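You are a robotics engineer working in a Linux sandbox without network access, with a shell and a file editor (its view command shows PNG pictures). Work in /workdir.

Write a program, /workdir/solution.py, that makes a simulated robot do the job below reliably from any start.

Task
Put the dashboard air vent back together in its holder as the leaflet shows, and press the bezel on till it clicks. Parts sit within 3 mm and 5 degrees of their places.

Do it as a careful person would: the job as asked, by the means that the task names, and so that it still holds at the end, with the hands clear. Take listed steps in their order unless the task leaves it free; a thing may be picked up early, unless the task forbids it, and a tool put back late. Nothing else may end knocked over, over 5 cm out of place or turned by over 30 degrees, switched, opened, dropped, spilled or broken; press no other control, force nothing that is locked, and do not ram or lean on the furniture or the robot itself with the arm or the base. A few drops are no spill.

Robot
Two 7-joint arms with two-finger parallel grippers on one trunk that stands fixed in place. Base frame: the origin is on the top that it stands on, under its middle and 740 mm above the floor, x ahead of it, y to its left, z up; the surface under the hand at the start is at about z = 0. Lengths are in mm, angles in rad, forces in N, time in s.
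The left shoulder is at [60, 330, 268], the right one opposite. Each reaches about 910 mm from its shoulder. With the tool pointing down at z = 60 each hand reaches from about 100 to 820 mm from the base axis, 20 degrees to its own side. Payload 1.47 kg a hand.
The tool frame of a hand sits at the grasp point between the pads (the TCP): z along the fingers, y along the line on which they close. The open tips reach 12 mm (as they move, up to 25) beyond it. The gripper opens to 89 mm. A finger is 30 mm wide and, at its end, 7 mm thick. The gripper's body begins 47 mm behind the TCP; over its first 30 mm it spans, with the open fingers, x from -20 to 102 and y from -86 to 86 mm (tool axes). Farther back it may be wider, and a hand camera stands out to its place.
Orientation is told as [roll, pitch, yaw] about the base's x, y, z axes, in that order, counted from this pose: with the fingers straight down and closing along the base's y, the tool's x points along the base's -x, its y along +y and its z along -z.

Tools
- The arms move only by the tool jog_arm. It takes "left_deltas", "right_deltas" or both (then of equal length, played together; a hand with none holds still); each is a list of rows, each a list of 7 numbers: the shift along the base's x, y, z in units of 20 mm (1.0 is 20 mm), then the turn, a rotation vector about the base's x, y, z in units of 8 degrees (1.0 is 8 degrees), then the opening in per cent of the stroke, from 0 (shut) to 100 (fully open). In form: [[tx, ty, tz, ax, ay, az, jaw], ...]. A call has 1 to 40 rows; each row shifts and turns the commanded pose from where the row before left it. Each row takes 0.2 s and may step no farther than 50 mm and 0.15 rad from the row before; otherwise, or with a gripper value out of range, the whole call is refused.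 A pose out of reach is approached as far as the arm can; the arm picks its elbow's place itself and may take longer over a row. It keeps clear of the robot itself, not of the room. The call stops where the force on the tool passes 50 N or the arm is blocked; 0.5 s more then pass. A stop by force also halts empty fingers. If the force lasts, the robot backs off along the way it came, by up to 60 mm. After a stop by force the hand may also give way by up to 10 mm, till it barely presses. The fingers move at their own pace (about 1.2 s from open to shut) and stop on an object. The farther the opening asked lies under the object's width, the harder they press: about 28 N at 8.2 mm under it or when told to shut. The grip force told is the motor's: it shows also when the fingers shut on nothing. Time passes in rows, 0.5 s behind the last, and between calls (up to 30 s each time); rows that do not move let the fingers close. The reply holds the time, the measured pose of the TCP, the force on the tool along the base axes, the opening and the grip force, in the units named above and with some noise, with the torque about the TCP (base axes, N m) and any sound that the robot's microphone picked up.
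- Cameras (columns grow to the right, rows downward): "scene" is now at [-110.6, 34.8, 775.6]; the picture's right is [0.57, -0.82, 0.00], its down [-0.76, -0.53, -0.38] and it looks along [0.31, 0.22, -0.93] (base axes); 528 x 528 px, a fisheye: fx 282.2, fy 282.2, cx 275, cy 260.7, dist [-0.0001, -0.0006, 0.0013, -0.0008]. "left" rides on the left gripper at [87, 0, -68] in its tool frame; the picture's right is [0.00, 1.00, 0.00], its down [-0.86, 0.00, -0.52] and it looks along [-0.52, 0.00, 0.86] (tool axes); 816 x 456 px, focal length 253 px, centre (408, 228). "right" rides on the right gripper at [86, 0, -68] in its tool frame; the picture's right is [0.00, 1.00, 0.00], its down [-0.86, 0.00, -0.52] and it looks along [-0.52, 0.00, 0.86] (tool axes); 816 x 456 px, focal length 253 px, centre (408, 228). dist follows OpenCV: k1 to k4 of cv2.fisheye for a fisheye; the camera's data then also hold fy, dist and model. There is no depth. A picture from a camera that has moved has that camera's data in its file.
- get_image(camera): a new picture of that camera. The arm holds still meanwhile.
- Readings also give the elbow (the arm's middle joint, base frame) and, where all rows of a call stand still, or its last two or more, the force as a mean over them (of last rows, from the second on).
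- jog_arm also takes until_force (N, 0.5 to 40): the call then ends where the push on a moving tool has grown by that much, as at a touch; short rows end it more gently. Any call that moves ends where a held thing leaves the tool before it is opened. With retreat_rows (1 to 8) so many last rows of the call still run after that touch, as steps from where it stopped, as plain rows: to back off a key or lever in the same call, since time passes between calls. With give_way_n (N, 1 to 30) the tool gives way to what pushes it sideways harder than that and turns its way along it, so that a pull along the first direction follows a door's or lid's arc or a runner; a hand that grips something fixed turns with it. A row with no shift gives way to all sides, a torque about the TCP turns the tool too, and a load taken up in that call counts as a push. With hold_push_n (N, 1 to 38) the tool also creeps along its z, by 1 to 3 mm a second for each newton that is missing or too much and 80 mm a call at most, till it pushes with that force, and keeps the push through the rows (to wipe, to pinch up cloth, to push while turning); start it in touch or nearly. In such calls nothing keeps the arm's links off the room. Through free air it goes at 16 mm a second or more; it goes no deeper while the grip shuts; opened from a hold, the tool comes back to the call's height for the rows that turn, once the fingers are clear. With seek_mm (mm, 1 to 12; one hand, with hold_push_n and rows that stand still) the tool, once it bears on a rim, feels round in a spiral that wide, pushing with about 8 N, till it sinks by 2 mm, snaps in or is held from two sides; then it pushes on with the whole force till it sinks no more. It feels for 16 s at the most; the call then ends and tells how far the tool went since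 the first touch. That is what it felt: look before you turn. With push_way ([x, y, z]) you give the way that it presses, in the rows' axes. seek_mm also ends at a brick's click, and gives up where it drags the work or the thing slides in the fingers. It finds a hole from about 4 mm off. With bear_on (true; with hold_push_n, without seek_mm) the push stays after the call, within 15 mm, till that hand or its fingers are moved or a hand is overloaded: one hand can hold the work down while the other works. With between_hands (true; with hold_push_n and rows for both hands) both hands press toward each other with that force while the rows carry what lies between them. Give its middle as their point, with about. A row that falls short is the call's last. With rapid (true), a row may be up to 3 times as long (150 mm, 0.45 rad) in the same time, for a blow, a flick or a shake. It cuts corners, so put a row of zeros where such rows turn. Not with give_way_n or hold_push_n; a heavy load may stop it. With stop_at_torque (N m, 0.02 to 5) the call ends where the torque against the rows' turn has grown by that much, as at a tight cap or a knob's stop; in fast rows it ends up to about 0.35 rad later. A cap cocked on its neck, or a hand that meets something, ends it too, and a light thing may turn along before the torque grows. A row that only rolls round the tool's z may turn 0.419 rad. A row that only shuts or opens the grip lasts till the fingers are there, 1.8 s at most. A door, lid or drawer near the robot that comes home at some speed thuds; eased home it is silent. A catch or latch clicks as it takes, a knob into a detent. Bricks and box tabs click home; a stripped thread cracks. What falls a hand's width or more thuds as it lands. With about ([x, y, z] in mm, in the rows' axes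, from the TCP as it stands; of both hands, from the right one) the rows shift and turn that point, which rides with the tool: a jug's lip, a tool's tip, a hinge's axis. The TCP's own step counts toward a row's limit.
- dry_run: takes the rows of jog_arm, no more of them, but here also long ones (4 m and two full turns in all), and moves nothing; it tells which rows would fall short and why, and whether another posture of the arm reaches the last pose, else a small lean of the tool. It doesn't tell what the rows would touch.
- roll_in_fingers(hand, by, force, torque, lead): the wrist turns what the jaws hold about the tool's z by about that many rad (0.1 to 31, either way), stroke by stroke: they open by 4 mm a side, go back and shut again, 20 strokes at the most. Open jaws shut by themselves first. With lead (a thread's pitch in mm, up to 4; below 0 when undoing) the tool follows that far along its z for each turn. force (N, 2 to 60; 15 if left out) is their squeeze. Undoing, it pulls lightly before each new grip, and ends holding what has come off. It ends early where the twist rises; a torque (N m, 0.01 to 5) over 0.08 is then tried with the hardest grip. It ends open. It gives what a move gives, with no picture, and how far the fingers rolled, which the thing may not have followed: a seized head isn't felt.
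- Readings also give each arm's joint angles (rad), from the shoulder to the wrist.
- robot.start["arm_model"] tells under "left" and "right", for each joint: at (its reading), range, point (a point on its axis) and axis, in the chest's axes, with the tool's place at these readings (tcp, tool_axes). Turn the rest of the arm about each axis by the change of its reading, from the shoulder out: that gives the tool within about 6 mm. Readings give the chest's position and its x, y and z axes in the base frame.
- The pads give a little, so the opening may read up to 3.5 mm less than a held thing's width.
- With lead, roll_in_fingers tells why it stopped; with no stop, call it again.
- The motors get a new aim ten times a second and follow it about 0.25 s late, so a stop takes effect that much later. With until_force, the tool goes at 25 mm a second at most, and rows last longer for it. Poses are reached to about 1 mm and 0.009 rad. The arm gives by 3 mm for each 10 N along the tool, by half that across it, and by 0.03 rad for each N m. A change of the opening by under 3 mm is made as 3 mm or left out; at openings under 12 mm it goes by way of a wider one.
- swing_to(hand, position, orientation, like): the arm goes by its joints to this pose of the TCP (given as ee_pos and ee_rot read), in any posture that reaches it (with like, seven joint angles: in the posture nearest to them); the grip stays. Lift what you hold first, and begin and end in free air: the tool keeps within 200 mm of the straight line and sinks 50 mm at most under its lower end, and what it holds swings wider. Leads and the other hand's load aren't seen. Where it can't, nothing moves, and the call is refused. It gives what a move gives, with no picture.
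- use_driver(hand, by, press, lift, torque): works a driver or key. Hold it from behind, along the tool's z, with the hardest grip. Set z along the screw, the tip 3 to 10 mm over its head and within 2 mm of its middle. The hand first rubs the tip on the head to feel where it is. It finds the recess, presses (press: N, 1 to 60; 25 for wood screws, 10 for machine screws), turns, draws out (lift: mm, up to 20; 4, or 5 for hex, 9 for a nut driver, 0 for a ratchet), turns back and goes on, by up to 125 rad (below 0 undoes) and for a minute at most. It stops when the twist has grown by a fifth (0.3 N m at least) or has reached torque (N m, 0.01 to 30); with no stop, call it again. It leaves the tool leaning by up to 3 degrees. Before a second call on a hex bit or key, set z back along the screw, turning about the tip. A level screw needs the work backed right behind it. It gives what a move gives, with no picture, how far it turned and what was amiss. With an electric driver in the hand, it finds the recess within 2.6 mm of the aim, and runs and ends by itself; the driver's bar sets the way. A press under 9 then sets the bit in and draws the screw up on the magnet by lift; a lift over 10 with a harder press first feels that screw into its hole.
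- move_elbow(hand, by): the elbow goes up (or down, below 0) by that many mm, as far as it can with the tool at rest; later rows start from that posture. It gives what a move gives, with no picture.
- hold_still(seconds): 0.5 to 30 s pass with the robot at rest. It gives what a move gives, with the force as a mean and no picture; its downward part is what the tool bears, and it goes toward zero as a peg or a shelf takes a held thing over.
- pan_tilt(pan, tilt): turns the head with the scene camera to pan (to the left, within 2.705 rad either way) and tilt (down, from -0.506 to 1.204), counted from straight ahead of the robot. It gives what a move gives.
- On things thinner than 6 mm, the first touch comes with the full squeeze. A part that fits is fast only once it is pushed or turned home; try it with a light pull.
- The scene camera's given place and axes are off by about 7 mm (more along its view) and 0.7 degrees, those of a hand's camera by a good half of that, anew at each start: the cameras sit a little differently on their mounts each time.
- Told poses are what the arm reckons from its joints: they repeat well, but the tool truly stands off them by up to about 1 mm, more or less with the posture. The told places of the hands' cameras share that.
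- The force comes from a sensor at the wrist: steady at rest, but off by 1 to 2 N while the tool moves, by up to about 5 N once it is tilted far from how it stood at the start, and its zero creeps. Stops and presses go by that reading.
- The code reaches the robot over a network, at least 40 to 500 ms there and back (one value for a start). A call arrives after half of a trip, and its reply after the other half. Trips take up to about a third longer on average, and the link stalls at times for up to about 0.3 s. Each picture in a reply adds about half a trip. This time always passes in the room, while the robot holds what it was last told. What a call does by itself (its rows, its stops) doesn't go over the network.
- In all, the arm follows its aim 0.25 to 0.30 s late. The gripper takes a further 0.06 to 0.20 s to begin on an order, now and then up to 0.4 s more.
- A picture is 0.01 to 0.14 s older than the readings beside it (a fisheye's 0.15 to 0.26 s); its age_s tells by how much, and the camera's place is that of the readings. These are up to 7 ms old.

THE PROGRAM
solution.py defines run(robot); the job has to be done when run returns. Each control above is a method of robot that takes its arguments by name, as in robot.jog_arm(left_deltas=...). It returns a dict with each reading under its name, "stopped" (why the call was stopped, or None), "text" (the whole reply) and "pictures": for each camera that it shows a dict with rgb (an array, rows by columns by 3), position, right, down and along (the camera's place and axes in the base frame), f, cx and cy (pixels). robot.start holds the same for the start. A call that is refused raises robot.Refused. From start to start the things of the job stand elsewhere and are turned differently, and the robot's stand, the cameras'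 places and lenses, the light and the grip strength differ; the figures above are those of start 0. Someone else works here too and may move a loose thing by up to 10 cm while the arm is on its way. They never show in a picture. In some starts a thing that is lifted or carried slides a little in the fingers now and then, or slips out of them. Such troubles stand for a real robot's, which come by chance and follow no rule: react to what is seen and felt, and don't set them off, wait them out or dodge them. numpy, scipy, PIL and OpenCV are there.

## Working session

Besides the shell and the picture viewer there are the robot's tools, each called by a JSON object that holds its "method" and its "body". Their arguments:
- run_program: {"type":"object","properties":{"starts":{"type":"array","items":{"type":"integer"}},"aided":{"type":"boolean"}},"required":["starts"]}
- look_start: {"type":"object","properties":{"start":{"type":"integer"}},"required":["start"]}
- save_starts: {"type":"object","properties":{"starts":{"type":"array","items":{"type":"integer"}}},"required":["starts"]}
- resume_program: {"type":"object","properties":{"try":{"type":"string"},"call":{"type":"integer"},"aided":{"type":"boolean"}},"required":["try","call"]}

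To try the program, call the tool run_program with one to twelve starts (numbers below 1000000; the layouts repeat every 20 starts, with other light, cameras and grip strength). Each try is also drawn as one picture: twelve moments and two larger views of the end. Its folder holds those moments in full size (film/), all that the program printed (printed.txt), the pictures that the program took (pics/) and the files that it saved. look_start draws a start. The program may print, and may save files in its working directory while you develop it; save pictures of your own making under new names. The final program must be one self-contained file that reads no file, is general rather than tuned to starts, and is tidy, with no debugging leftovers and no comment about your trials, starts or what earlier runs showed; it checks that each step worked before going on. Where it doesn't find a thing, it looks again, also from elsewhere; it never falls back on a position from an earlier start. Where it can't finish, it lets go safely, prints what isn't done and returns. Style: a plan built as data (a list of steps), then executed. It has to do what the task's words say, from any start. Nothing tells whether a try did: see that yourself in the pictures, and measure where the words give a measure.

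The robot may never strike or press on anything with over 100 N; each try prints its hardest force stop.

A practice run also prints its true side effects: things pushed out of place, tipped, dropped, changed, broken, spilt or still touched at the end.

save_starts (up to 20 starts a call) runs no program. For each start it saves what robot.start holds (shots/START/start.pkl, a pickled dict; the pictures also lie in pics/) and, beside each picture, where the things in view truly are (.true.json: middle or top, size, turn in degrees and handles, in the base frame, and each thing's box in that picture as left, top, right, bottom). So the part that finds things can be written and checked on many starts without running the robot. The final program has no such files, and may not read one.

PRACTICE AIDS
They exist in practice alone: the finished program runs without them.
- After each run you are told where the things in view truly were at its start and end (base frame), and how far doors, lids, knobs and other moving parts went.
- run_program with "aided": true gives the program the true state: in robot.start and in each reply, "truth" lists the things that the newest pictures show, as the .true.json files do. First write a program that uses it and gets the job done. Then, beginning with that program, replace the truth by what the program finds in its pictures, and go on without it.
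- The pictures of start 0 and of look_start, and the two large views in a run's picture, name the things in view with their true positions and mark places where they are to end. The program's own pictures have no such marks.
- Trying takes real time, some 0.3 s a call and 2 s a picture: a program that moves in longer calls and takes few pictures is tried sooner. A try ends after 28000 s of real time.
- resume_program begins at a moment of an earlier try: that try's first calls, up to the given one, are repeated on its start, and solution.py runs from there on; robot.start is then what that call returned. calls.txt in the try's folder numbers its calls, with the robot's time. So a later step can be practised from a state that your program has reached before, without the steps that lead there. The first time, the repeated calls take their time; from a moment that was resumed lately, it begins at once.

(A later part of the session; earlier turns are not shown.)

```bash
cd /workdir && grep -v "detect\|see_housing" runs/019_start1/out.txt | awk '/examine/{ if ($0 ~ /s0\.[0-4]/ || $0 ~ /s0\.5[0-7]/) next} {print}' | cut -c1-185 | sed -n '4,75p'
```

```text
  49.9   examine [6, 7] vane [186.1 -81.   19. ] y93.0 p0.0 r0.0 s0.94 | true [186.0, -81.0, 15.0] y-87.0 t0
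  49.9   PICK vane rest 0 [186.1 -81.   19. ] y93.0 p0.0 r0.0
  59.0   fit pick [8] vane moved [-0.4  0.2  0. ] [185.9 -81.5  19. ] y93.2 p0.0 r0.0 s0.80 | true [186.0, -81.0, 15.0] y-87.0 t0
  61.9     feel ok [186.2 -81.1  40.1] ypr [-86.9   0.   -0.3] err [ 0.9 -0.  -0.2] F [ 0.  -0.2  0.1]
  63.6     grip call 32 0 -> 3.2 q [ 0.4 -0.3  0.8  2.9  0.4  0.5 -0.8]
  71.1   fit see_held [9] vane moved [ 0.1 -0.5 -0. ] [262.1 164.3 116. ] y89.4 p-0.2 r-14.6 s0.80 | true [263.0, 165.0, 112.0] y-90.0 t14
  73.6     feel ok [256.3 165.  122.7] ypr [-89.9   0.2  14.6] err [ 1.1 -0.1 -0.6] F [ 0.2 -0.4  0.2]
  77.3     feel ok [256.1 164.8  95.3] ypr [-89.9   0.2  14.6] err [ 1.2 -0.  -0.3] F [ 0.3 -0.5  0.2]
  78.9     grip call 41 7.7 -> 8.1 q [ 0.5  0.5  0.9  2.  -0.9  0.9  0.3]
  87.8   examine [10, 11] vane [261.4 164.8  50. ] y-90.2 p0.0 r0.0 s0.91 | true [261.0, 165.0, 46.0] y-90.0 t0
  87.8 ## Done: lay in vane 1
 110.3   examine [13, 14] vane [226.1 -79.1  19. ] y93.1 p0.0 r0.0 s0.95 | true [226.0, -79.0, 15.0] y-87.0 t0
 110.3   PICK vane rest 0 [226.1 -79.1  19. ] y93.1 p0.0 r0.0
 119.5   fit pick [15] vane moved [-0.4  0.2  0. ] [225.9 -79.5  19. ] y93.1 p0.0 r0.0 s0.79 | true [226.0, -79.0, 15.0] y-87.0 t0
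 122.5     feel ok [225.4 -79.5  41. ] ypr [-86.8  -0.3  -0.2] err [-0.1  0.3  0.9] F [ 0.2 -0.1  0.3]
 123.7     grip call 61 0 -> 3.2 q [ 0.3 -0.2  0.7  2.8  0.3  0.5 -0.8]
 128.2     ! call 64 heard: thud
 128.2   INJECTED drop at [225.1 -79.3 148.9]
 129.7 ## Trying again, as the part slipped out of the fingers
 164.1   examine [19, 20] vane [259.6 -77.3   6. ] y94.1 p-0.0 r90.0 s0.80 | true [256.0, -77.0, 6.0] y-86.0 t86
 164.1   PICK vane rest 1 [259.6 -77.3   6. ] y94.1 p-0.0 r90.0
 173.5   fit pick [21] vane moved [ 0.1 -0.   0.1] [259.7 -77.2   6. ] y94.2 p0.0 r90.0 s0.89 | true [256.0, -77.0, 6.0] y-86.0 t86
 175.9     feel STOP [255.2 -77.3  42.8] ypr [-85.7   0.   -0.1] err [-0.5  0.3 16.9] F [-0.3 -0.4  1.8]
 175.9 ## Trying again, as the fingers did not get round the vane
 216.0   examine [25, 26] vane [259.8 -77.2   6. ] y94.1 p0.0 r90.0 s0.82 | true [256.0, -77.0, 6.0] y-86.0 t86
 216.0   PICK vane rest 1 [259.8 -77.2   6. ] y94.1 p0.0 r90.0
 225.3   fit pick [27] vane moved [ 0.   0.  -0.2] [259.6 -77.2   6. ] y94.2 p0.0 r90.0 s0.91 | true [256.0, -77.0, 6.0] y-86.0 t86
 227.8     feel STOP [256.2 -76.8  42.7] ypr [-85.9  -0.1   0. ] err [ 0.7  0.9 16.7] F [-0.1  0.   1. ]
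 227.8 ## Trying again, as the fingers did not get round the vane
 271.8   examine [33, 34] vane [ 346.1 -130.5   10. ] y93.0 p0.0 r-6.0 s0.70 | true [256.0, -77.0, 6.0] y-86.0 t86
 271.8   PICK vane rest 0 [ 346.1 -130.5   10. ] y93.0 p0.0 r-6.0
 280.9   fit pick [35] vane moved [ 1.1 -0.   0. ] [ 346.1 -129.4   10. ] y93.1 p0.0 r-6.0 s0.74 | true [256.0, -77.0, 6.0] y-86.0 t86
 284.0     feel STOP [ 347.1 -129.1   35.5] ypr [-86.9  -0.1  -0.2] err [1.3 0.9 4.2] F [ 0.  -0.1  1.1]
 285.7     grip call 123 0 -> 0.0 q [ 0.2  0.   0.4  2.7 -0.   0.4 -1. ]
 287.5     grip call 124 13 -> 12.7 q [ 0.2  0.   0.4  2.7 -0.   0.4 -1. ]
 287.5 ## Trying again, as the fingers did not close on the vane
 320.7   examine [39, 40] vane [ 301.4 -221.    11.9] y3.2 p-0.3 r-10.2 s0.77 | true [257.0, -77.0, 6.0] y-87.0 t86
 320.7   PICK vane rest 0 [ 301.4 -221.    11.9] y3.2 p-0.3 r-10.2
 329.7   fit pick [41] vane moved [ 0.7 -0.3  0. ] [ 302.1 -221.3   11.9] y3.3 p-0.3 r-10.2 s0.64 | true [257.0, -77.0, 6.0] y-87.0 t86
 332.9     feel ok [ 301.6 -221.1   32.9] ypr [-176.9    0.2    0.1] err [-1.3 -0.1 -1. ] F [0.3 0.2 0.4]
 334.3     grip call 142 0 -> 2.9 q [-0.5 -0.4  1.1  2.9  0.7  0.5 -0.1]
 338.2     ! call 145 stopped in row 5 (right hand): the held thing left the tool; the commanded pose is now the measured one
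 338.2 ## Trying again, as the part slipped out of the fingers
 373.9   examine [45, 46] vane [235.4 -15.5  16.7] y3.2 p-0.5 r-0.2 s0.73 | true [255.0, -82.0, 6.0] y-87.0 t86
 373.9   PICK vane rest 0 [235.4 -15.5  16.7] y3.2 p-0.5 r-0.2
 382.6   fit pick [47] vane moved [ 3.  -2.3  0. ] [238.5 -17.6  16.8] y2.9 p-0.5 r-0.2 s0.70 | true [255.0, -82.0, 6.0] y-87.0 t86
 385.6     feel ok [239.  -17.4  38.1] ypr [-176.8    0.2   -0.2] err [ 0.9  0.3 -0.1] F [0.3 0.2 0.1]
 386.8     grip call 163 0 -> 0.0 q [-0.2  0.1  1.2  2.6 -0.3  0.5  1.2]
 388.3     grip call 164 13 -> 12.7 q [-0.2  0.1  1.2  2.6 -0.3  0.5  1.2]
 388.3 ## Trying again, as the fingers did not close on the vane
 423.2   examine [51, 52] vane [234.7 -15.4  19. ] y2.9 p0.0 r0.0 s0.62 | true [255.0, -82.0, 6.0] y-87.0 t86
 423.2   PICK vane rest 0 [234.7 -15.4  19. ] y2.9 p0.0 r0.0
 431.7   fit pick [53] vane moved [ 1.3 -2.6  0. ] [236.1 -17.9  19. ] y2.7 p0.0 r0.0 s0.60 | true [255.0, -82.0, 6.0] y-87.0 t86
 434.5     feel ok [235.9 -17.9  40.2] ypr [-177.4   -0.2    0. ] err [-0.3  0.4  0.1] F [ 0.2 -0.1  0.1]
 436.0     grip call 183 0 -> 0.0 q [-0.7 -0.1  1.8  2.6  0.3  0.5  0.8]
 437.4     grip call 184 13 -> 12.7 q [-0.7 -0.1  1.8  2.6  0.3  0.5  0.8]
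 437.4 ## Trying again, as the fingers did not close on the vane
 472.2   examine [57, 58] vane [ 285.5 -240.2   11.4] y3.2 p-0.2 r-4.2 s0.79 | true [255.0, -82.0, 6.0] y-87.0 t86
 472.2   PICK vane rest 0 [ 285.5 -240.2   11.4] y3.2 p-0.2 r-4.2
 481.4   fit pick [59] vane moved [ 3.7 -0.6  0. ] [ 289.2 -240.5   11.5] y3.3 p-0.2 r-4.2 s0.67 | true [255.0, -82.0, 6.0] y-87.0 t86
 484.3     feel ok [ 289.5 -240.7   33.3] ypr [-176.8    0.3   -0.3] err [0.6 0.2 0.7] F [0.1 0.4 0.1]
 486.0     grip call 203 0 -> 2.9 q [-0.1 -0.4  0.7  3.   0.5  0.5 -0. ]
 489.6     ! call 206 stopped in row 5 (right hand): the held thing left the tool; the commanded pose is now the measured one
 489.6 ## Trying again, as the part slipped out of the fingers
 522.7   examine [63, 64] vane [233.8 -27.7  12. ] y3.5 p-1.1 r-5.9 s0.77 | true [254.0, -93.0, 6.0] y-87.0 t86
 522.7   PICK vane rest 0 [233.8 -27.7  12. ] y3.5 p-1.1 r-5.9
 531.1   fit pick [65] vane moved [ 3.1  0.1 -0. ] [236.8 -27.4  12. ] y3.2 p-1.1 r-5.9 s0.61 | true [254.0, -93.0, 6.0] y-87.0 t86
 534.1     feel STOP [235.7 -27.5  39.2] ypr [-176.8    1.     0.1] err [-1.   0.4  5.2] F [0.  0.3 0.3]
 534.1 ## Trying again, as the fingers did not get round the vane
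 571.1   examine [69, 70] vane [242.1 -27.7  19. ] y3.2 p0.0 r0.0 s0.71 | true [258.0, -101.0, 6.0] y-88.0 t86
 571.1   PICK vane rest 0 [242.1 -27.7  19. ] y3.2 p0.0 r0.0
 579.7   fit pick [71] vane moved [ 3.  -0.3  0. ] [245.1 -27.9  19. ] y3.1 p0.0 r0.0 s0.61 | true [258.0, -101.0, 6.0] y-88.0 t86
```

```bash
cd /workdir && f() { grep -v "detect\|see_housing\|feel ok\|fit pick" runs/019_start$1/out.txt | awk '/examine/{ if ($0 ~ /s0\.[0-3]/ || $0 ~ /s0\.4[0-7]/) next} {print}' | awk '/dry/{c++; if(c>1) next} !/dry/{c=0} {print}' | sed 's/ q \[.*//; s/ypr \[[^]]*\]//' | cut -c1-150; }; f 8 | sed -n '4,60p'
```

```text
  46.6   examine [6, 7] vane [187.  -75.6  19. ] y90.2 p0.0 r0.0 s0.95 | true [187.0, -76.0, 15.0] y-90.0 t0
  46.6   PICK vane rest 0 [187.  -75.6  19. ] y90.2 p0.0 r0.0
  58.7     grip call 32 0 -> 3.1
  63.8     ! call 36 heard: thud
  63.8   INJECTED drop at [221.3  26.2 148.5]
  65.0 ## Trying again, as the part slipped out of the fingers
  70.6   examine [9, 10] vane [219.9  89.3 118.2] y86.1 p-8.5 r22.4 s0.56 | true [210.0, -17.0, 23.0] y-91.0 t8
  96.9   examine [12, 13] vane [210.4 -16.6  28.4] y89.5 p-7.5 r0.4 s0.92 | true [210.0, -17.0, 23.0] y-91.0 t8
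  96.9   PICK vane rest 0 [210.4 -16.6  28.4] y89.5 p-7.5 r0.4
 107.5     grip call 55 0 -> 3.1
 113.3   fit see_held [15] vane moved [-0.  -0.2 -0. ] [261.  165.5 116.3] y90.1 p-0.1 r-14.9 s0.74 | true [262.0, 164.0, 111.0] y-90.0 t16
 120.3     grip call 64 7.7 -> 8.2
 128.1   examine [16, 17] vane [261.6 165.9  50. ] y-89.8 p0.0 r0.0 s0.93 | true [261.0, 165.0, 46.0] y-90.0 t0
 128.1 ## Done: lay in vane 1
 146.4   examine [19, 20] vane [227.  -75.7  19. ] y90.2 p0.0 r0.0 s0.96 | true [227.0, -76.0, 15.0] y-90.0 t0
 146.4   PICK vane rest 0 [227.  -75.7  19. ] y90.2 p0.0 r0.0
 158.4     grip call 84 0 -> 3.1
 163.7   INJECTED drop at [250.4  59.1 147.9]
 164.9 ## Trying again, as the part slipped out of the fingers
 194.7   examine [25, 26] vane [299.5   3.9  19. ] y0.1 p0.0 r0.0 s0.51 | true [219.0, 28.0, 2.0] y-11.0 t86
 201.9   examine [27, 28] vane [ 343.8 -146.8   19. ] y90.2 p0.0 r0.0 s0.74 | true [219.0, 28.0, 2.0] y-11.0 t86
 201.9   PICK vane rest 0 [ 343.8 -146.8   19. ] y90.2 p0.0 r0.0
 213.1     grip call 110 0 -> 0.0
 214.4     grip call 111 13 -> 12.9
 214.4 ## Trying again, as the fingers did not close on the vane
 221.5   examine [30, 31] vane [283.7  45.9  84.4] y77.9 p-1.7 r79.7 s0.49 | true [219.0, 28.0, 2.0] y-11.0 t86
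 249.6   examine [33, 34] vane [ 344.  -148.3   19. ] y90.2 p0.0 r0.0 s0.73 | true [219.0, 28.0, 2.0] y-11.0 t86
 249.6   PICK vane rest 0 [ 344.  -148.3   19. ] y90.2 p0.0 r0.0
 261.1     grip call 130 0 -> 0.0
 262.8     grip call 131 13 -> 12.9
 262.8 ## Trying again, as the fingers did not close on the vane
 270.0   examine [36, 37] vane [205.5  90.7 111.3] y91.9 p4.0 r19.8 s0.49 | true [261.0, 165.0, 46.0] y-90.0 t0
 311.6   examine [44, 45] vane [219.6  32.7   2.4] y168.9 p0.1 r87.8 s0.93 | true [219.0, 28.0, 2.0] y-11.0 t86
 311.6   PICK vane rest 1 [219.6  32.7   2.4] y168.9 p0.1 r87.8
 320.1     feel STOP [219.3  28.2  55.8]  err [ 0.6 -0.4  6.9] F [0.4 0.1 0.1]
 320.1 ## Trying again, as the right hand met something on its way
 325.9   examine [46, 47] vane [205.4  91.  111. ] y91.6 p3.5 r19.1 s0.51 | true [262.0, 166.0, 46.0] y-90.0 t0
 364.5   examine [52, 53] vane [219.7  32.9   2.4] y169.0 p0.1 r87.8 s0.92 | true [219.0, 28.0, 2.0] y-11.0 t86
 364.5   PICK vane rest 1 [219.7  32.9   2.4] y169.0 p0.1 r87.8
 373.1     feel STOP [219.6  28.7  55.2]  err [ 0.8 -0.   6.4] F [ 0.4 -0.5  0.1]
 373.1 ## Trying again, as the right hand met something on its way
 405.2   examine [57, 58] vane [ 343.9 -148.1   19. ] y90.3 p0.0 r0.0 s0.74 | true [219.0, 28.0, 2.0] y-11.0 t86
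 405.2   examine [57, 58] vane [ 330.6 -157.7    6. ] y-89.8 p-0.0 r90.0 s0.56 | true [219.0, 28.0, 2.0] y-11.0 t86
 438.9   examine [66, 67] vane [219.8  32.7   2.3] y168.9 p0.1 r87.4 s0.92 | true [219.0, 28.0, 2.0] y-11.0 t86
 453.8   examine [69, 70] vane [ 343.2 -153.8   11.4] y90.1 p-0.3 r6.1 s0.85 | true [219.0, 28.0, 2.0] y-11.0 t86
 460.6   examine [71, 72] vane [ 277.5 -224.    11. ] y0.1 p0.2 r-2.3 s0.80 | true [219.0, 28.0, 2.0] y-11.0 t86
 460.6   PICK vane rest 0 [ 277.5 -224.    11. ] y0.1 p0.2 r-2.3
 470.9     feel STOP [ 278.2 -223.6   35.6]  err [ 0.3 -0.2  2.6] F [ 0.3 -0.3  0.4]
 472.1     grip call 226 0 -> 0.0
 473.4     grip call 227 13 -> 12.9
 473.4 ## Trying again, as the fingers did not close on the vane
 509.4   examine [77, 78] vane [ 344.1 -146.2   19. ] y90.2 p0.0 r0.0 s0.74 | true [219.0, 28.0, 2.0] y-11.0 t86
 515.9   examine [79, 80] vane [ 284.3 -223.7   21.8] y0.4 p-0.8 r-4.9 s0.63 | true [219.0, 28.0, 2.0] y-11.0 t86
 515.9   PICK vane rest 0 [ 284.3 -223.7   21.8] y0.4 p-0.8 r-4.9
 526.9     grip call 250 0 -> 0.0
 528.1     grip call 251 13 -> 12.9
 528.1 ## Trying again, as the fingers did not close on the vane
```

```bash
cd /workdir && f() { grep -v "detect\|see_housing\|fit pick" runs/019_start$1/out.txt | awk '/examine/{ if ($0 ~ /s0\.[0-4]/ || $0 ~ /s0\.5[0-7]/) next} {print}' | awk '/dry/{c++; if(c>1) next} !/dry/{c=0} {print}' | sed 's/ q \[.*//' | cut -c1-150; }; f 19 | awk '$1>520' | grep -v "grip call.* 13 \|grip call.* 61 " | head -60
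```

```text
 530.9     feel STOP [218.5 531.9  38.4] ypr [-51.5   0.1   9.4] err [-0.4 -0.9 12.3] F [-0.1 -0.3  2.1]
 530.9 ## Trying again, as the fingers did not get round the slat
 558.5   examine [81, 82] slat [228.9 527.1  10.2] y-140.9 p8.3 r100.3 s0.66 | true [231.0, 525.0, 12.0] y-140.0 t105
 558.5   PICK slat rest 1 [228.9 527.1  10.2] y-140.9 p8.3 r100.3
 569.9     feel STOP [219.2 532.2  37.6] ypr [-51.6   0.    8.1] err [-2.1 -0.6 11.4] F [-0.4 -0.6  1.3]
 569.9 ## Trying again, as the fingers did not get round the slat
 599.9   examine [88, 89] slat [228.4 527.6  10.6] y-141.1 p9.0 r101.8 s0.85 | true [231.0, 525.0, 12.0] y-140.0 t105
 612.1   examine [91, 92] slat [304.8 265.3   0.7] y131.9 p1.3 r88.0 s0.84 | true [302.0, 263.0, 2.0] y132.0 t86
 612.1   PICK slat rest 1 [304.8 265.3   0.7] y131.9 p1.3 r88.0
 624.4     feel STOP [312.2 272.2  22.2] ypr [-138.     0.     1.6] err [1.9 1.5 5.6] F [-0.5 -0.6  1.4]
 624.4 ## Trying again, as the fingers did not get round the slat
 656.0   examine [98, 99] slat [228.4 527.7  10.5] y-141.2 p9.0 r101.9 s0.82 | true [231.0, 525.0, 12.0] y-140.0 t105
 669.8   examine [101, 102] slat [305.  265.8   3.9] y132.4 p6.3 r85.2 s0.73 | true [302.0, 263.0, 2.0] y132.0 t86
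 669.8   PICK slat rest 1 [305.  265.8   3.9] y132.4 p6.3 r85.2
 681.9     feel STOP [311.9 276.2  24.7] ypr [-134.    -0.1    6.1] err [-0.9  1.2  5. ] F [-0.3 -0.2  1.3]
 683.6     grip call 370 0 -> 0.0
 686.1 ## Trying again, as the fingers did not close on the slat
 713.4   examine [108, 109] slat [227.8 527.7  10.8] y-140.5 p11.9 r107.1 s0.83 | true [231.0, 525.0, 12.0] y-140.0 t105
 722.1   examine [110, 111] slat [228.7 527.9  11.1] y-141.1 p9.0 r101.9 s0.84 | true [231.0, 525.0, 12.0] y-140.0 t105
 738.7   examine [114, 115] slat [268.6 101.8  19. ] y-0.4 p0.0 r0.0 s0.61 | true [201.0, 212.0, 70.0] y180.0 t0
 738.7   PICK slat rest 0 [268.6 101.8  19. ] y-0.4 p0.0 r0.0
 747.5     feel ok [266.2 103.   40.3] ypr [-180.5    0.4    0.5] err [-0.6 -0.9  0. ] F [-0.5 -0.8 -0.1]
 748.5     grip call 403 0 -> 0.0
 749.7 ## Trying again, as the fingers did not close on the slat
 804.6   examine [128, 129] slat [292.8  75.3   5.6] y89.9 p-0.5 r9.4 s0.67 
 804.6   PICK slat rest 0 [292.8  75.3   5.6] y89.9 p-0.5 r9.4
 814.2     feel STOP [292.2  74.9  43.8] ypr [-89.8   0.5  -0.2] err [-1.1  0.1 16.2] F [ 0.1 -0.1  0.6]
 814.2 ## Trying again, as the fingers did not get round the slat
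 842.5   examine [135, 136] slat [228.5 527.5  10.6] y-140.9 p8.8 r101.5 s0.83 | true [231.0, 525.0, 12.0] y-140.0 t105
 869.0   examine [142, 143] slat [294.1  77.1  11.2] y89.9 p-0.8 r-4.5 s0.69 
 869.0   PICK slat rest 0 [294.1  77.1  11.2] y89.9 p-0.8 r-4.5
 878.6     feel STOP [293.9  76.   42.7] ypr [-90.    0.8   0.1] err [-0.6 -1.2 10. ] F [ 0.5 -0.5  0. ]
 878.6 ## Trying again, as the fingers did not get round the slat
 907.3   examine [149, 150] slat [228.7 527.4  10.3] y-141.1 p8.6 r102.2 s0.88 | true [231.0, 525.0, 12.0] y-140.0 t105
 928.2   examine [155, 156] slat [268.6 101.7  19. ] y-0.1 p0.0 r0.0 s0.58 | true [201.0, 212.0, 70.0] y180.0 t0
 928.2   PICK slat rest 0 [268.6 101.7  19. ] y-0.1 p0.0 r0.0
 937.0     feel ok [266.4 102.9  40.8] ypr [-180.6    0.     0.1] err [-0.3 -0.7  0.6] F [ 0.3 -0.5  0.4]
 938.2     grip call 505 0 -> 0.0
 939.4 ## Trying again, as the fingers did not close on the slat
 971.0   examine [162, 163] slat [228.5 527.6  10.9] y-141.1 p9.2 r102.4 s0.88 | true [231.0, 525.0, 12.0] y-140.0 t105
1000.8     ! call 536 left hand out of reach, approached as far as the arm can: row 4 (row 4: joint 1 at its end (1 is at the shoulder); short by 9.0 
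1001.6     ! call 537 left hand out of reach, approached as far as the arm can: row 1 (row 1: joint 1 at its end (1 is at the shoulder); short by 10.0
1002.5     ! call 538 left hand out of reach, approached as far as the arm can: row 1 (row 1: joint 1 at its end (1 is at the shoulder); short by 14.0
1003.3     ! call 539 left hand out of reach, approached as far as the arm can: row 1 (row 1: joint 1 at its end (1 is at the shoulder); short by 15.0
1003.3 ## Trying again, as the left hand sees no slat that it can take
1044.0   examine [174, 175] slat [293.6 -89.3  19. ] y89.9 p0.0 r0.0 s0.62 
1044.0   PICK slat rest 0 [293.6 -89.3  19. ] y89.9 p0.0 r0.0
1053.2     feel STOP [294.  -85.   42.4] ypr [-89.9  -0.1  -0.3] err [-0.5  0.4  1.8] F [ 0.2 -0.6  0.1]
1054.4     grip call 558 0 -> 0.0
1055.6 ## Trying again, as the fingers did not close on the slat
1085.7   examine [180, 181] slat [293.9  57.   19. ] y90.0 p0.0 r0.0 s0.60 
1085.7   PICK slat rest 0 [293.9  57.   19. ] y90.0 p0.0 r0.0
1094.7     feel ok [294.4  54.4  40.8] ypr [-90.3  -0.1   0.1] err [-0.1 -1.3  1.1] F [ 0.5 -0.4 -0.1]
1095.9     grip call 577 0 -> 0.0
1097.2 ## Trying again, as the fingers did not close on the slat
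1128.0   examine [186, 187] slat [277.6 -72.8  12.7] y87.5 p-9.5 r3.5 s0.67 
1128.0   PICK slat rest 0 [277.6 -72.8  12.7] y87.5 p-9.5 r3.5
1137.6     feel STOP [277.3 -76.8  45.2] ypr [-92.8   9.6  -0.2] err [-0.6 -4.1 11.8] F [-0.4 -2.4  5.9]
1137.6 ## Trying again, as the fingers did not get round the slat
1137.6 ## Stopped, as the slat would not go in. Not done: lay in slat 4; lay in slat 5; lay in slat 6; lay in the thumb wheel; lay the bezel on, its s
```

```bash
cd /workdir && ls && wc -l src/*.py && cat build.sh && cat src/a_geometry.py
```

```text
aided1.py
aided2.py
base1.py
build.sh
c_left.npy
c_right.npy
d2.py
ds.py
exp_drop.py
exp_reach.py
inj.py
k1.py
k2.py
k3.py
k4.py
kin.py
lib0.py
lib1.py
m1.py
m2.py
m3.py
m4.py
m4b.py
m5.py
mont.py
mounts.pkl
pg.py
pics
runs
shim.py
shots
solution.py
src
src_v1
src_v2
st.py
start0
summ.py
sw.py
sw2.py
t0.py
t1.py
t2.py
t3.py
t4.py
t5.py
u1.py
u2.py
u3.py
u4.py
u5.py
u6.py
u7.py
vw.py
z1.py
z2.py
z3.py
z4.py
z5.py
z6.py
  290 src/a_geometry.py
  146 src/b_vision.py
   82 src/c_find.py
  198 src/d_arm.py
  317 src/e_job.py
 1033 total
#!/bin/sh
# usage: build.sh [extra files...]
cd /workdir; cat src/[a-z]_*.py "$@" > solution.py; python3 -c "import solution" && wc -l solution.py
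"""Puts a dashboard air vent together: two vanes, six slats, the thumb wheel and the bezel.

Lengths are in mm, angles in rad, forces in N. A pose is a 4 x 4 matrix in the base frame.
A part's x runs along its pins (the bezel's along its length) and its z points up once it is in place.
A hand's frame has its origin at the TCP, z up the fingers, y the way they close, and the camera toward -x.
"""
import math
from collections import defaultdict
from contextlib import suppress
from dataclasses import dataclass

import cv2
import numpy as np
from numpy.linalg import inv, norm
from scipy.optimize import least_squares
from scipy.spatial.transform import Rotation
from scipy.stats import qmc

PI = math.pi


# ---------------------------------------------------------------- poses and shapes

def pose_of(position=(0, 0, 0), yaw=0.0, pitch=0.0, roll=0.0):
    pose = np.eye(4)
    pose[:3, :3] = Rotation.from_euler("xyz", [roll, pitch, yaw]).as_matrix()
    pose[:3, 3] = position
    return pose


def nudge(step):
    """The pose made of a shift step[:3] and a rotation vector step[3:]."""
    pose = pose_of(step[:3])
    pose[:3, :3] = Rotation.from_rotvec(step[3:]).as_matrix()
    return pose


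def place_of(pose, points=(0, 0, 0)):
    return np.asarray(points, float) @ pose[:3, :3].T + pose[:3, 3]


def local(pose, points):
    return (np.asarray(points, float) - pose[:3, 3]) @ pose[:3, :3]


def yaw_of(pose):
    return math.atan2(pose[1, 0], pose[0, 0])


def angles_of(pose):
    """Yaw, pitch and roll."""
    return Rotation.from_matrix(pose[:3, :3]).as_euler("xyz")[::-1]


def turned(pose, yaw):
    """The pose after a turn about the vertical through its origin."""
    return pose_of(pose[:3, 3], yaw) @ pose_of(-pose[:3, 3]) @ pose


def distance(pose, other):
    return float(norm(pose[:2, 3] - other[:2, 3]))


def nearest(angle, reference, period=2 * PI):
    return angle + period * round((reference - angle) / period)


def unit(vectors):
    return vectors / (norm(vectors, axis=-1, keepdims=True) + 1e-12)


def prism(outline, axis, low, high):
    """The two rings of corners of a convex outline that is drawn out along an axis."""
    return np.array([np.insert(np.array(outline, float), axis, end, axis=1) for end in (low, high)])


def box(x0, x1, y0, y1, z0, z1):
    return prism([(x0, y0), (x1, y0), (x1, y1), (x0, y1)], 2, z0, z1)


def rod(x0, x1, radius, sides=12):
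    turn = np.linspace(0, 2 * PI, sides, endpoint=False)
    return prism(radius * np.c_[np.cos(turn), np.sin(turn)], 0, x0, x1)


class Shape:
    """A union of convex prisms, with points sampled along its edges."""

    def __init__(self, prisms, spacing=2.0):
        self.prisms, self.solids, samples = prisms, [], []
        for low, high in prisms:
            count, middle = len(low), (low.mean(0) + high.mean(0)) / 2
            axis = unit(high[0] - low[0])
            sides = unit(np.cross(np.roll(low, -1, 0) - low, axis))
            sides *= np.sign(sides[0] @ (low[0] - middle))
            normals = np.vstack([sides, -axis, axis])
            self.solids.append((normals, (normals * np.vstack([low, low[0], high[0]])).sum(1)))
            for i in range(count):
                j = (i + 1) % count
                for a, b, faces in ((low[i], low[j], (sides[i], -axis)), (high[i], high[j], (sides[i], axis)),
                                    (low[j], high[j], (sides[i], sides[j]))):
                    pieces = math.ceil(norm(b - a) / spacing)
                    samples += [(a + (b - a) * (k + 0.5) / pieces, unit(b - a), *faces) for k in range(pieces)]
        samples = np.array(samples)
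        outermost = self.holders(samples[:, 0]) == 1
        self.points, self.tangents, self.face_a, self.face_b = samples[outermost].transpose(1, 0, 2)

    def holders(self, points):
        """For each point in the shape's frame, how many of the prisms it lies in or on."""
        return sum((points @ normals.T < offsets + 0.05).all(1) for normals, offsets in self.solids)

    def hides(self, points, eye):
        """Which of the points lie behind this shape, all in its own frame."""
        hidden = np.zeros(len(points), bool)
        for normals, offsets in self.solids:
            outside = points @ normals.T - offsets + 0.2
            closing = (points - eye) @ normals.T + 1e-9
            enter = np.where(closing > 0, outside / closing, 0).max(1)
            leave = np.where(closing < 0, outside / closing, 1).min(1)
            hidden |= np.maximum(enter, 0) < np.minimum(leave, 1)
        return hidden

    def edges_seen(self, eye):
        """Points and tangents of the creases and outlines that face an eye in the shape's frame."""
        front_a, front_b = (((eye - self.points) * face).sum(1) > 0 for face in (self.face_a, self.face_b))
        crease = (self.face_a * self.face_b).sum(1) < 0.5
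        seen = (front_a != front_b) | (front_a & crease)
        seen[seen] = ~self.hides(self.points[seen], eye)
        return self.points[seen], self.tangents[seen]


# ---------------------------------------------------------------- the vent

RIM = 82.0                                  # height of the housing's walls
SLAT_NOTCHES = [37.5 - 21 * k for k in range(6)]


def notched_wall(axis, low, high, half_length, notches):
    """A wall between low and high along an axis, with chamfered notches (place, height of floor)."""
    prisms, start, start_chamfer = [], -half_length, 0.0
    for place, floor in sorted(notches) + [(half_length + 2.6, None)]:
        end, chamfer = place - 2.6, 1.5 if floor else 0.0
        tooth = [(start, 20), (end, 20), (end, RIM - 1.5), (end - chamfer, RIM),
                 (start + start_chamfer, RIM), (start, RIM - 1.5)]
        prisms.append(prism(tooth, axis, low, high))
        if floor:
            prisms.append(prism([(end, 20), (end + 5.2, 20), (end + 5.2, floor), (end, floor)], axis, low, high))
        start, start_chamfer = end + 5.2, chamfer
    return prisms


def housing_shape():
    slats, vanes, wheel = [(x, 72) for x in SLAT_NOTCHES], [(-11, 48), (11, 48)], [(0, 72)]
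    return Shape(notched_wall(1, 23, 27, 83, slats) + notched_wall(1, -27, -23, 83, slats)
                 + notched_wall(0, -83, -78, 23, vanes) + notched_wall(0, 48, 54, 23, vanes + wheel)
                 + notched_wall(0, 78, 83, 23, wheel), 2.5)


def blade_shape(half_length, pin_end):
    aerofoil = [(-1.0, -15), (1.0, -15), (1.7, 1), (1.25, 7), (-1.25, 7), (-1.7, 1)]
    return Shape([prism(aerofoil, 0, -half_length, half_length),
                  rod(half_length, pin_end, 2.2), rod(-pin_end, -half_length, 2.2)], 1.0)


def wheel_shape():
    return Shape([rod(-6, 6, 18.1, sides=24), rod(-11.2, 11.2, 4), rod(-15, 15, 2)], 1.5)


def bezel_shape():
    def bar(axis, half_length, a, b):
        return prism([(a, 0), (b, 0), (b, 6), (b - 1, 7), (a + 1, 7), (a, 6)], axis, -half_length, half_length)

    bars = [bar(0, 85.3, 21, 30), bar(0, 85.3, -30, -21), bar(1, 21, -86, -74), bar(1, 21, 74, 86), bar(1, 21, 46, 58)]
    skirt = [box(-86, 86, 28, 30, -6.5, 0), box(-86, 86, -30, -28, -6.5, 0),
             box(-86, -84, -28, 28, -6.5, 0), box(84, 86, -28, 28, -6.5, 0)]
    return Shape(bars + skirt, 2.5)


def finger_length(opening):
    """How far the fingertips reach beyond the TCP."""
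    return float(np.interp(opening, [0, 25, 60, 89], [23.5, 23.0, 19.0, 12.0]))


def finger_shape(opening):
    gap, tip = opening / 2 - 2, -finger_length(opening) - 1
    outline = [(gap, tip), (gap + 10, tip), (gap + 22, tip + 45), (gap + 24, 47), (gap, 47)]
    return Shape([prism([(side * y, z) for y, z in outline], 0, -13, 13) for side in (-1, 1)], 50)


def pale(rgb):
    return np.log(rgb.min(-1) + 20)


def dark(rgb):
    return -np.log(rgb.max(-1) + 20)


def red(rgb):
    return np.log(rgb[..., 0] + 20) - np.log(rgb[..., 1:].max(-1) + 20)


@dataclass(eq=False)
class Grip:
    """A way to hold a part and to put it in."""
    held: np.ndarray            # the part's pose in the hand
    width: float                # between the fingers
    opening: float              # of the fingers on their way round it
    slide: tuple                # how far it may sit off that pose in the fingers
    catches: float              # the height of its origin at which it may first catch on the housing,
    entered: float              # at which it is past all that it can catch on,
    let_go: float               # and below which it is not taken
    swing: float = 0.0          # how far it is turned about its pins on its way in; let go, it swings upright
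    lean: float = 0.1           # how far the hand may lean about the part's x to get at it
    either_way: bool = True     # whether the hand may as well come from the opposite side
    follows_roll: bool = False  # whether the hand has to follow a tilt about the part's x


@dataclass(eq=False)
class Rest:
    """A way in which a thing lies about, and how to pick it out in a picture."""
    pose: np.ndarray            # on a level floor
    face: float                 # height of the face that the probes lie on
    probes: list                # pairs of lists of patches (x, y, half length, half width): in its paint, and not
    yaws: int                   # how many directions are tried in half a turn
    twins: tuple                # turns that look the same to the probes
    slack: tuple                # how far off a pose from the probes may be
    grip: Grip = None


@dataclass(eq=False)
class Kind:
    """A kind of thing; its first rest is the upright one."""
    name: str
    shape: Shape
    paint: object
    rests: list
    reversible: bool = True     # whether it is the same after half a turn about its z
    sway: tuple = ()            # how far it may tilt about its axes when it leans on something


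def blade_kind(name, half_length, slide, let_go, flat_grip):
    third, yaws = half_length / 3 - 1, round(1.3 * half_length + 10)
    middles, ends = (-2 * third, 0, 2 * third), (-half_length - 11, half_length + 11)
    on_edge = [([(x, 0, third, 0.5)], [(x, -4, third, 1), (x, 4, third, 1)]) for x in middles]
    on_edge += [([(x, 0, third, 0.5)], [(end, y, 3, 1)]) for x, end in zip(middles[::2], ends) for y in (-3, 0, 3)]
    on_face = [([(x, y, third, 3)], [(x, 3 * y, third, 2)]) for x in middles for y in (-5, 5)]
    on_face += [([(0, 0, 3 * third, 8)], [(x, 0, 3, 8)]) for x in ends]
    by_faces = Grip(pose_of((0, 0, -21.5)), 3.1, 13, slide, 97, 83, let_go, swing=0.26, lean=0.26)
    rests = [Rest(pose_of((0, 0, 15)), 22, on_edge, yaws, (0,), (7, 3, 0, 0, 0, 0.06), by_faces),
             Rest(pose_of((0, -4, 2), roll=PI / 2), 3, on_face, yaws // 2, (0, PI), (7, 0, 5, 0, 0.15, 0), flat_grip)]
    return Kind(name, blade_shape(half_length, half_length + 3.9), pale, rests, sway=(0.55, 8 / half_length, 0.1))


def vane_kind():
    by_edges = Grip(pose_of((0, -4, -19.5), roll=PI / 2), 22, 30, (2, 0, 1.5, 0, 0.012, 0), 90, 85, 79,
                    swing=1.13, follows_roll=True)
    return blade_kind("vane", 62, (2, 1.5, 0, 0, 0, 0.012), 75, by_edges)


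def slat_kind():
    by_pins = Grip(pose_of((10, 0, -16), yaw=-PI / 2, roll=PI / 2), 52.2, 61, (1.5, 2, 2, 0.3, 0, 0),
                   94, 90, 82, swing=0.87, either_way=False)
    return blade_kind("slat", 22.2, (0, 1.5, 0, 0, 0, 0), 78, by_pins)


def wheel_kind():
    probes = [([(0, 0, 12, 12)], [(x, y, 6, 6)]) for x, y in ((36, 0), (-36, 0), (0, 36), (0, -36))]
    by_faces = Grip(pose_of((0, 0, -31), yaw=PI / 2), 12, 22, (1.5, 0, 9, 0, 0, 0), 86, 80, 72, lean=0.45)
    by_rim = Grip(pose_of((0, 0, -18), pitch=0.53), 36, 46, (3, 1.5, 3, 0, 0.1, 0), 96, 98, 85, either_way=False)
    rests = [Rest(pose_of((0, 0, 18)), 18, probes, 1, np.arange(6) * PI / 6, (7, 7, 0, 0, 0, 0.3), by_faces),
             Rest(pose_of((0, 0, 14), pitch=1.06), 14, probes, 1, np.arange(8) * PI / 4, (4, 7, 7, 0, 0, 0.3), by_rim)]
    return Kind("thumb wheel", wheel_shape(), red, rests, sway=(0, 0.3, 0.3))


def bezel_kind():
    probes = [([(0, y, 80, 3)], [(0, 0, 40, 6), (0, 1.8 * y, 80, 3)]) for y in (-25, 25)]
    probes += [([(x, 0, 4, 25)], [(0, 0, 40, 6), (1.3 * x, 0, 4, 25)]) for x in (-80, 80)]
    by_sides = Grip(pose_of((0, 0, -17.5)), 60, 67, (3, 1.5, 9, 0.01, 0.06, 0.012), 95, 89.5, 81.5, follows_roll=True)
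    rest = Rest(pose_of((0, 0, 7)), 14, probes, 45, (0, PI), (8, 6, 0, 0, 0, 0.05), by_sides)
    return Kind("bezel", bezel_shape(), dark, [rest], reversible=False, sway=(0.2, 0.2, 0.05))


def housing_kind():
    around = [(0, -45, 83, 15), (0, 45, 83, 15), (-100, 0, 15, 27), (100, 0, 15, 27)]
    rest = Rest(pose_of(), RIM, [([(0, 0, 83, 27)], around)], 36, (0, PI), (22, 22, 6, 0, 0, 0.1))
    return Kind("housing", housing_shape(), dark, [rest], reversible=False)


HOUSING, VANE, SLAT, WHEEL, BEZEL = housing_kind(), vane_kind(), slat_kind(), wheel_kind(), bezel_kind()
```

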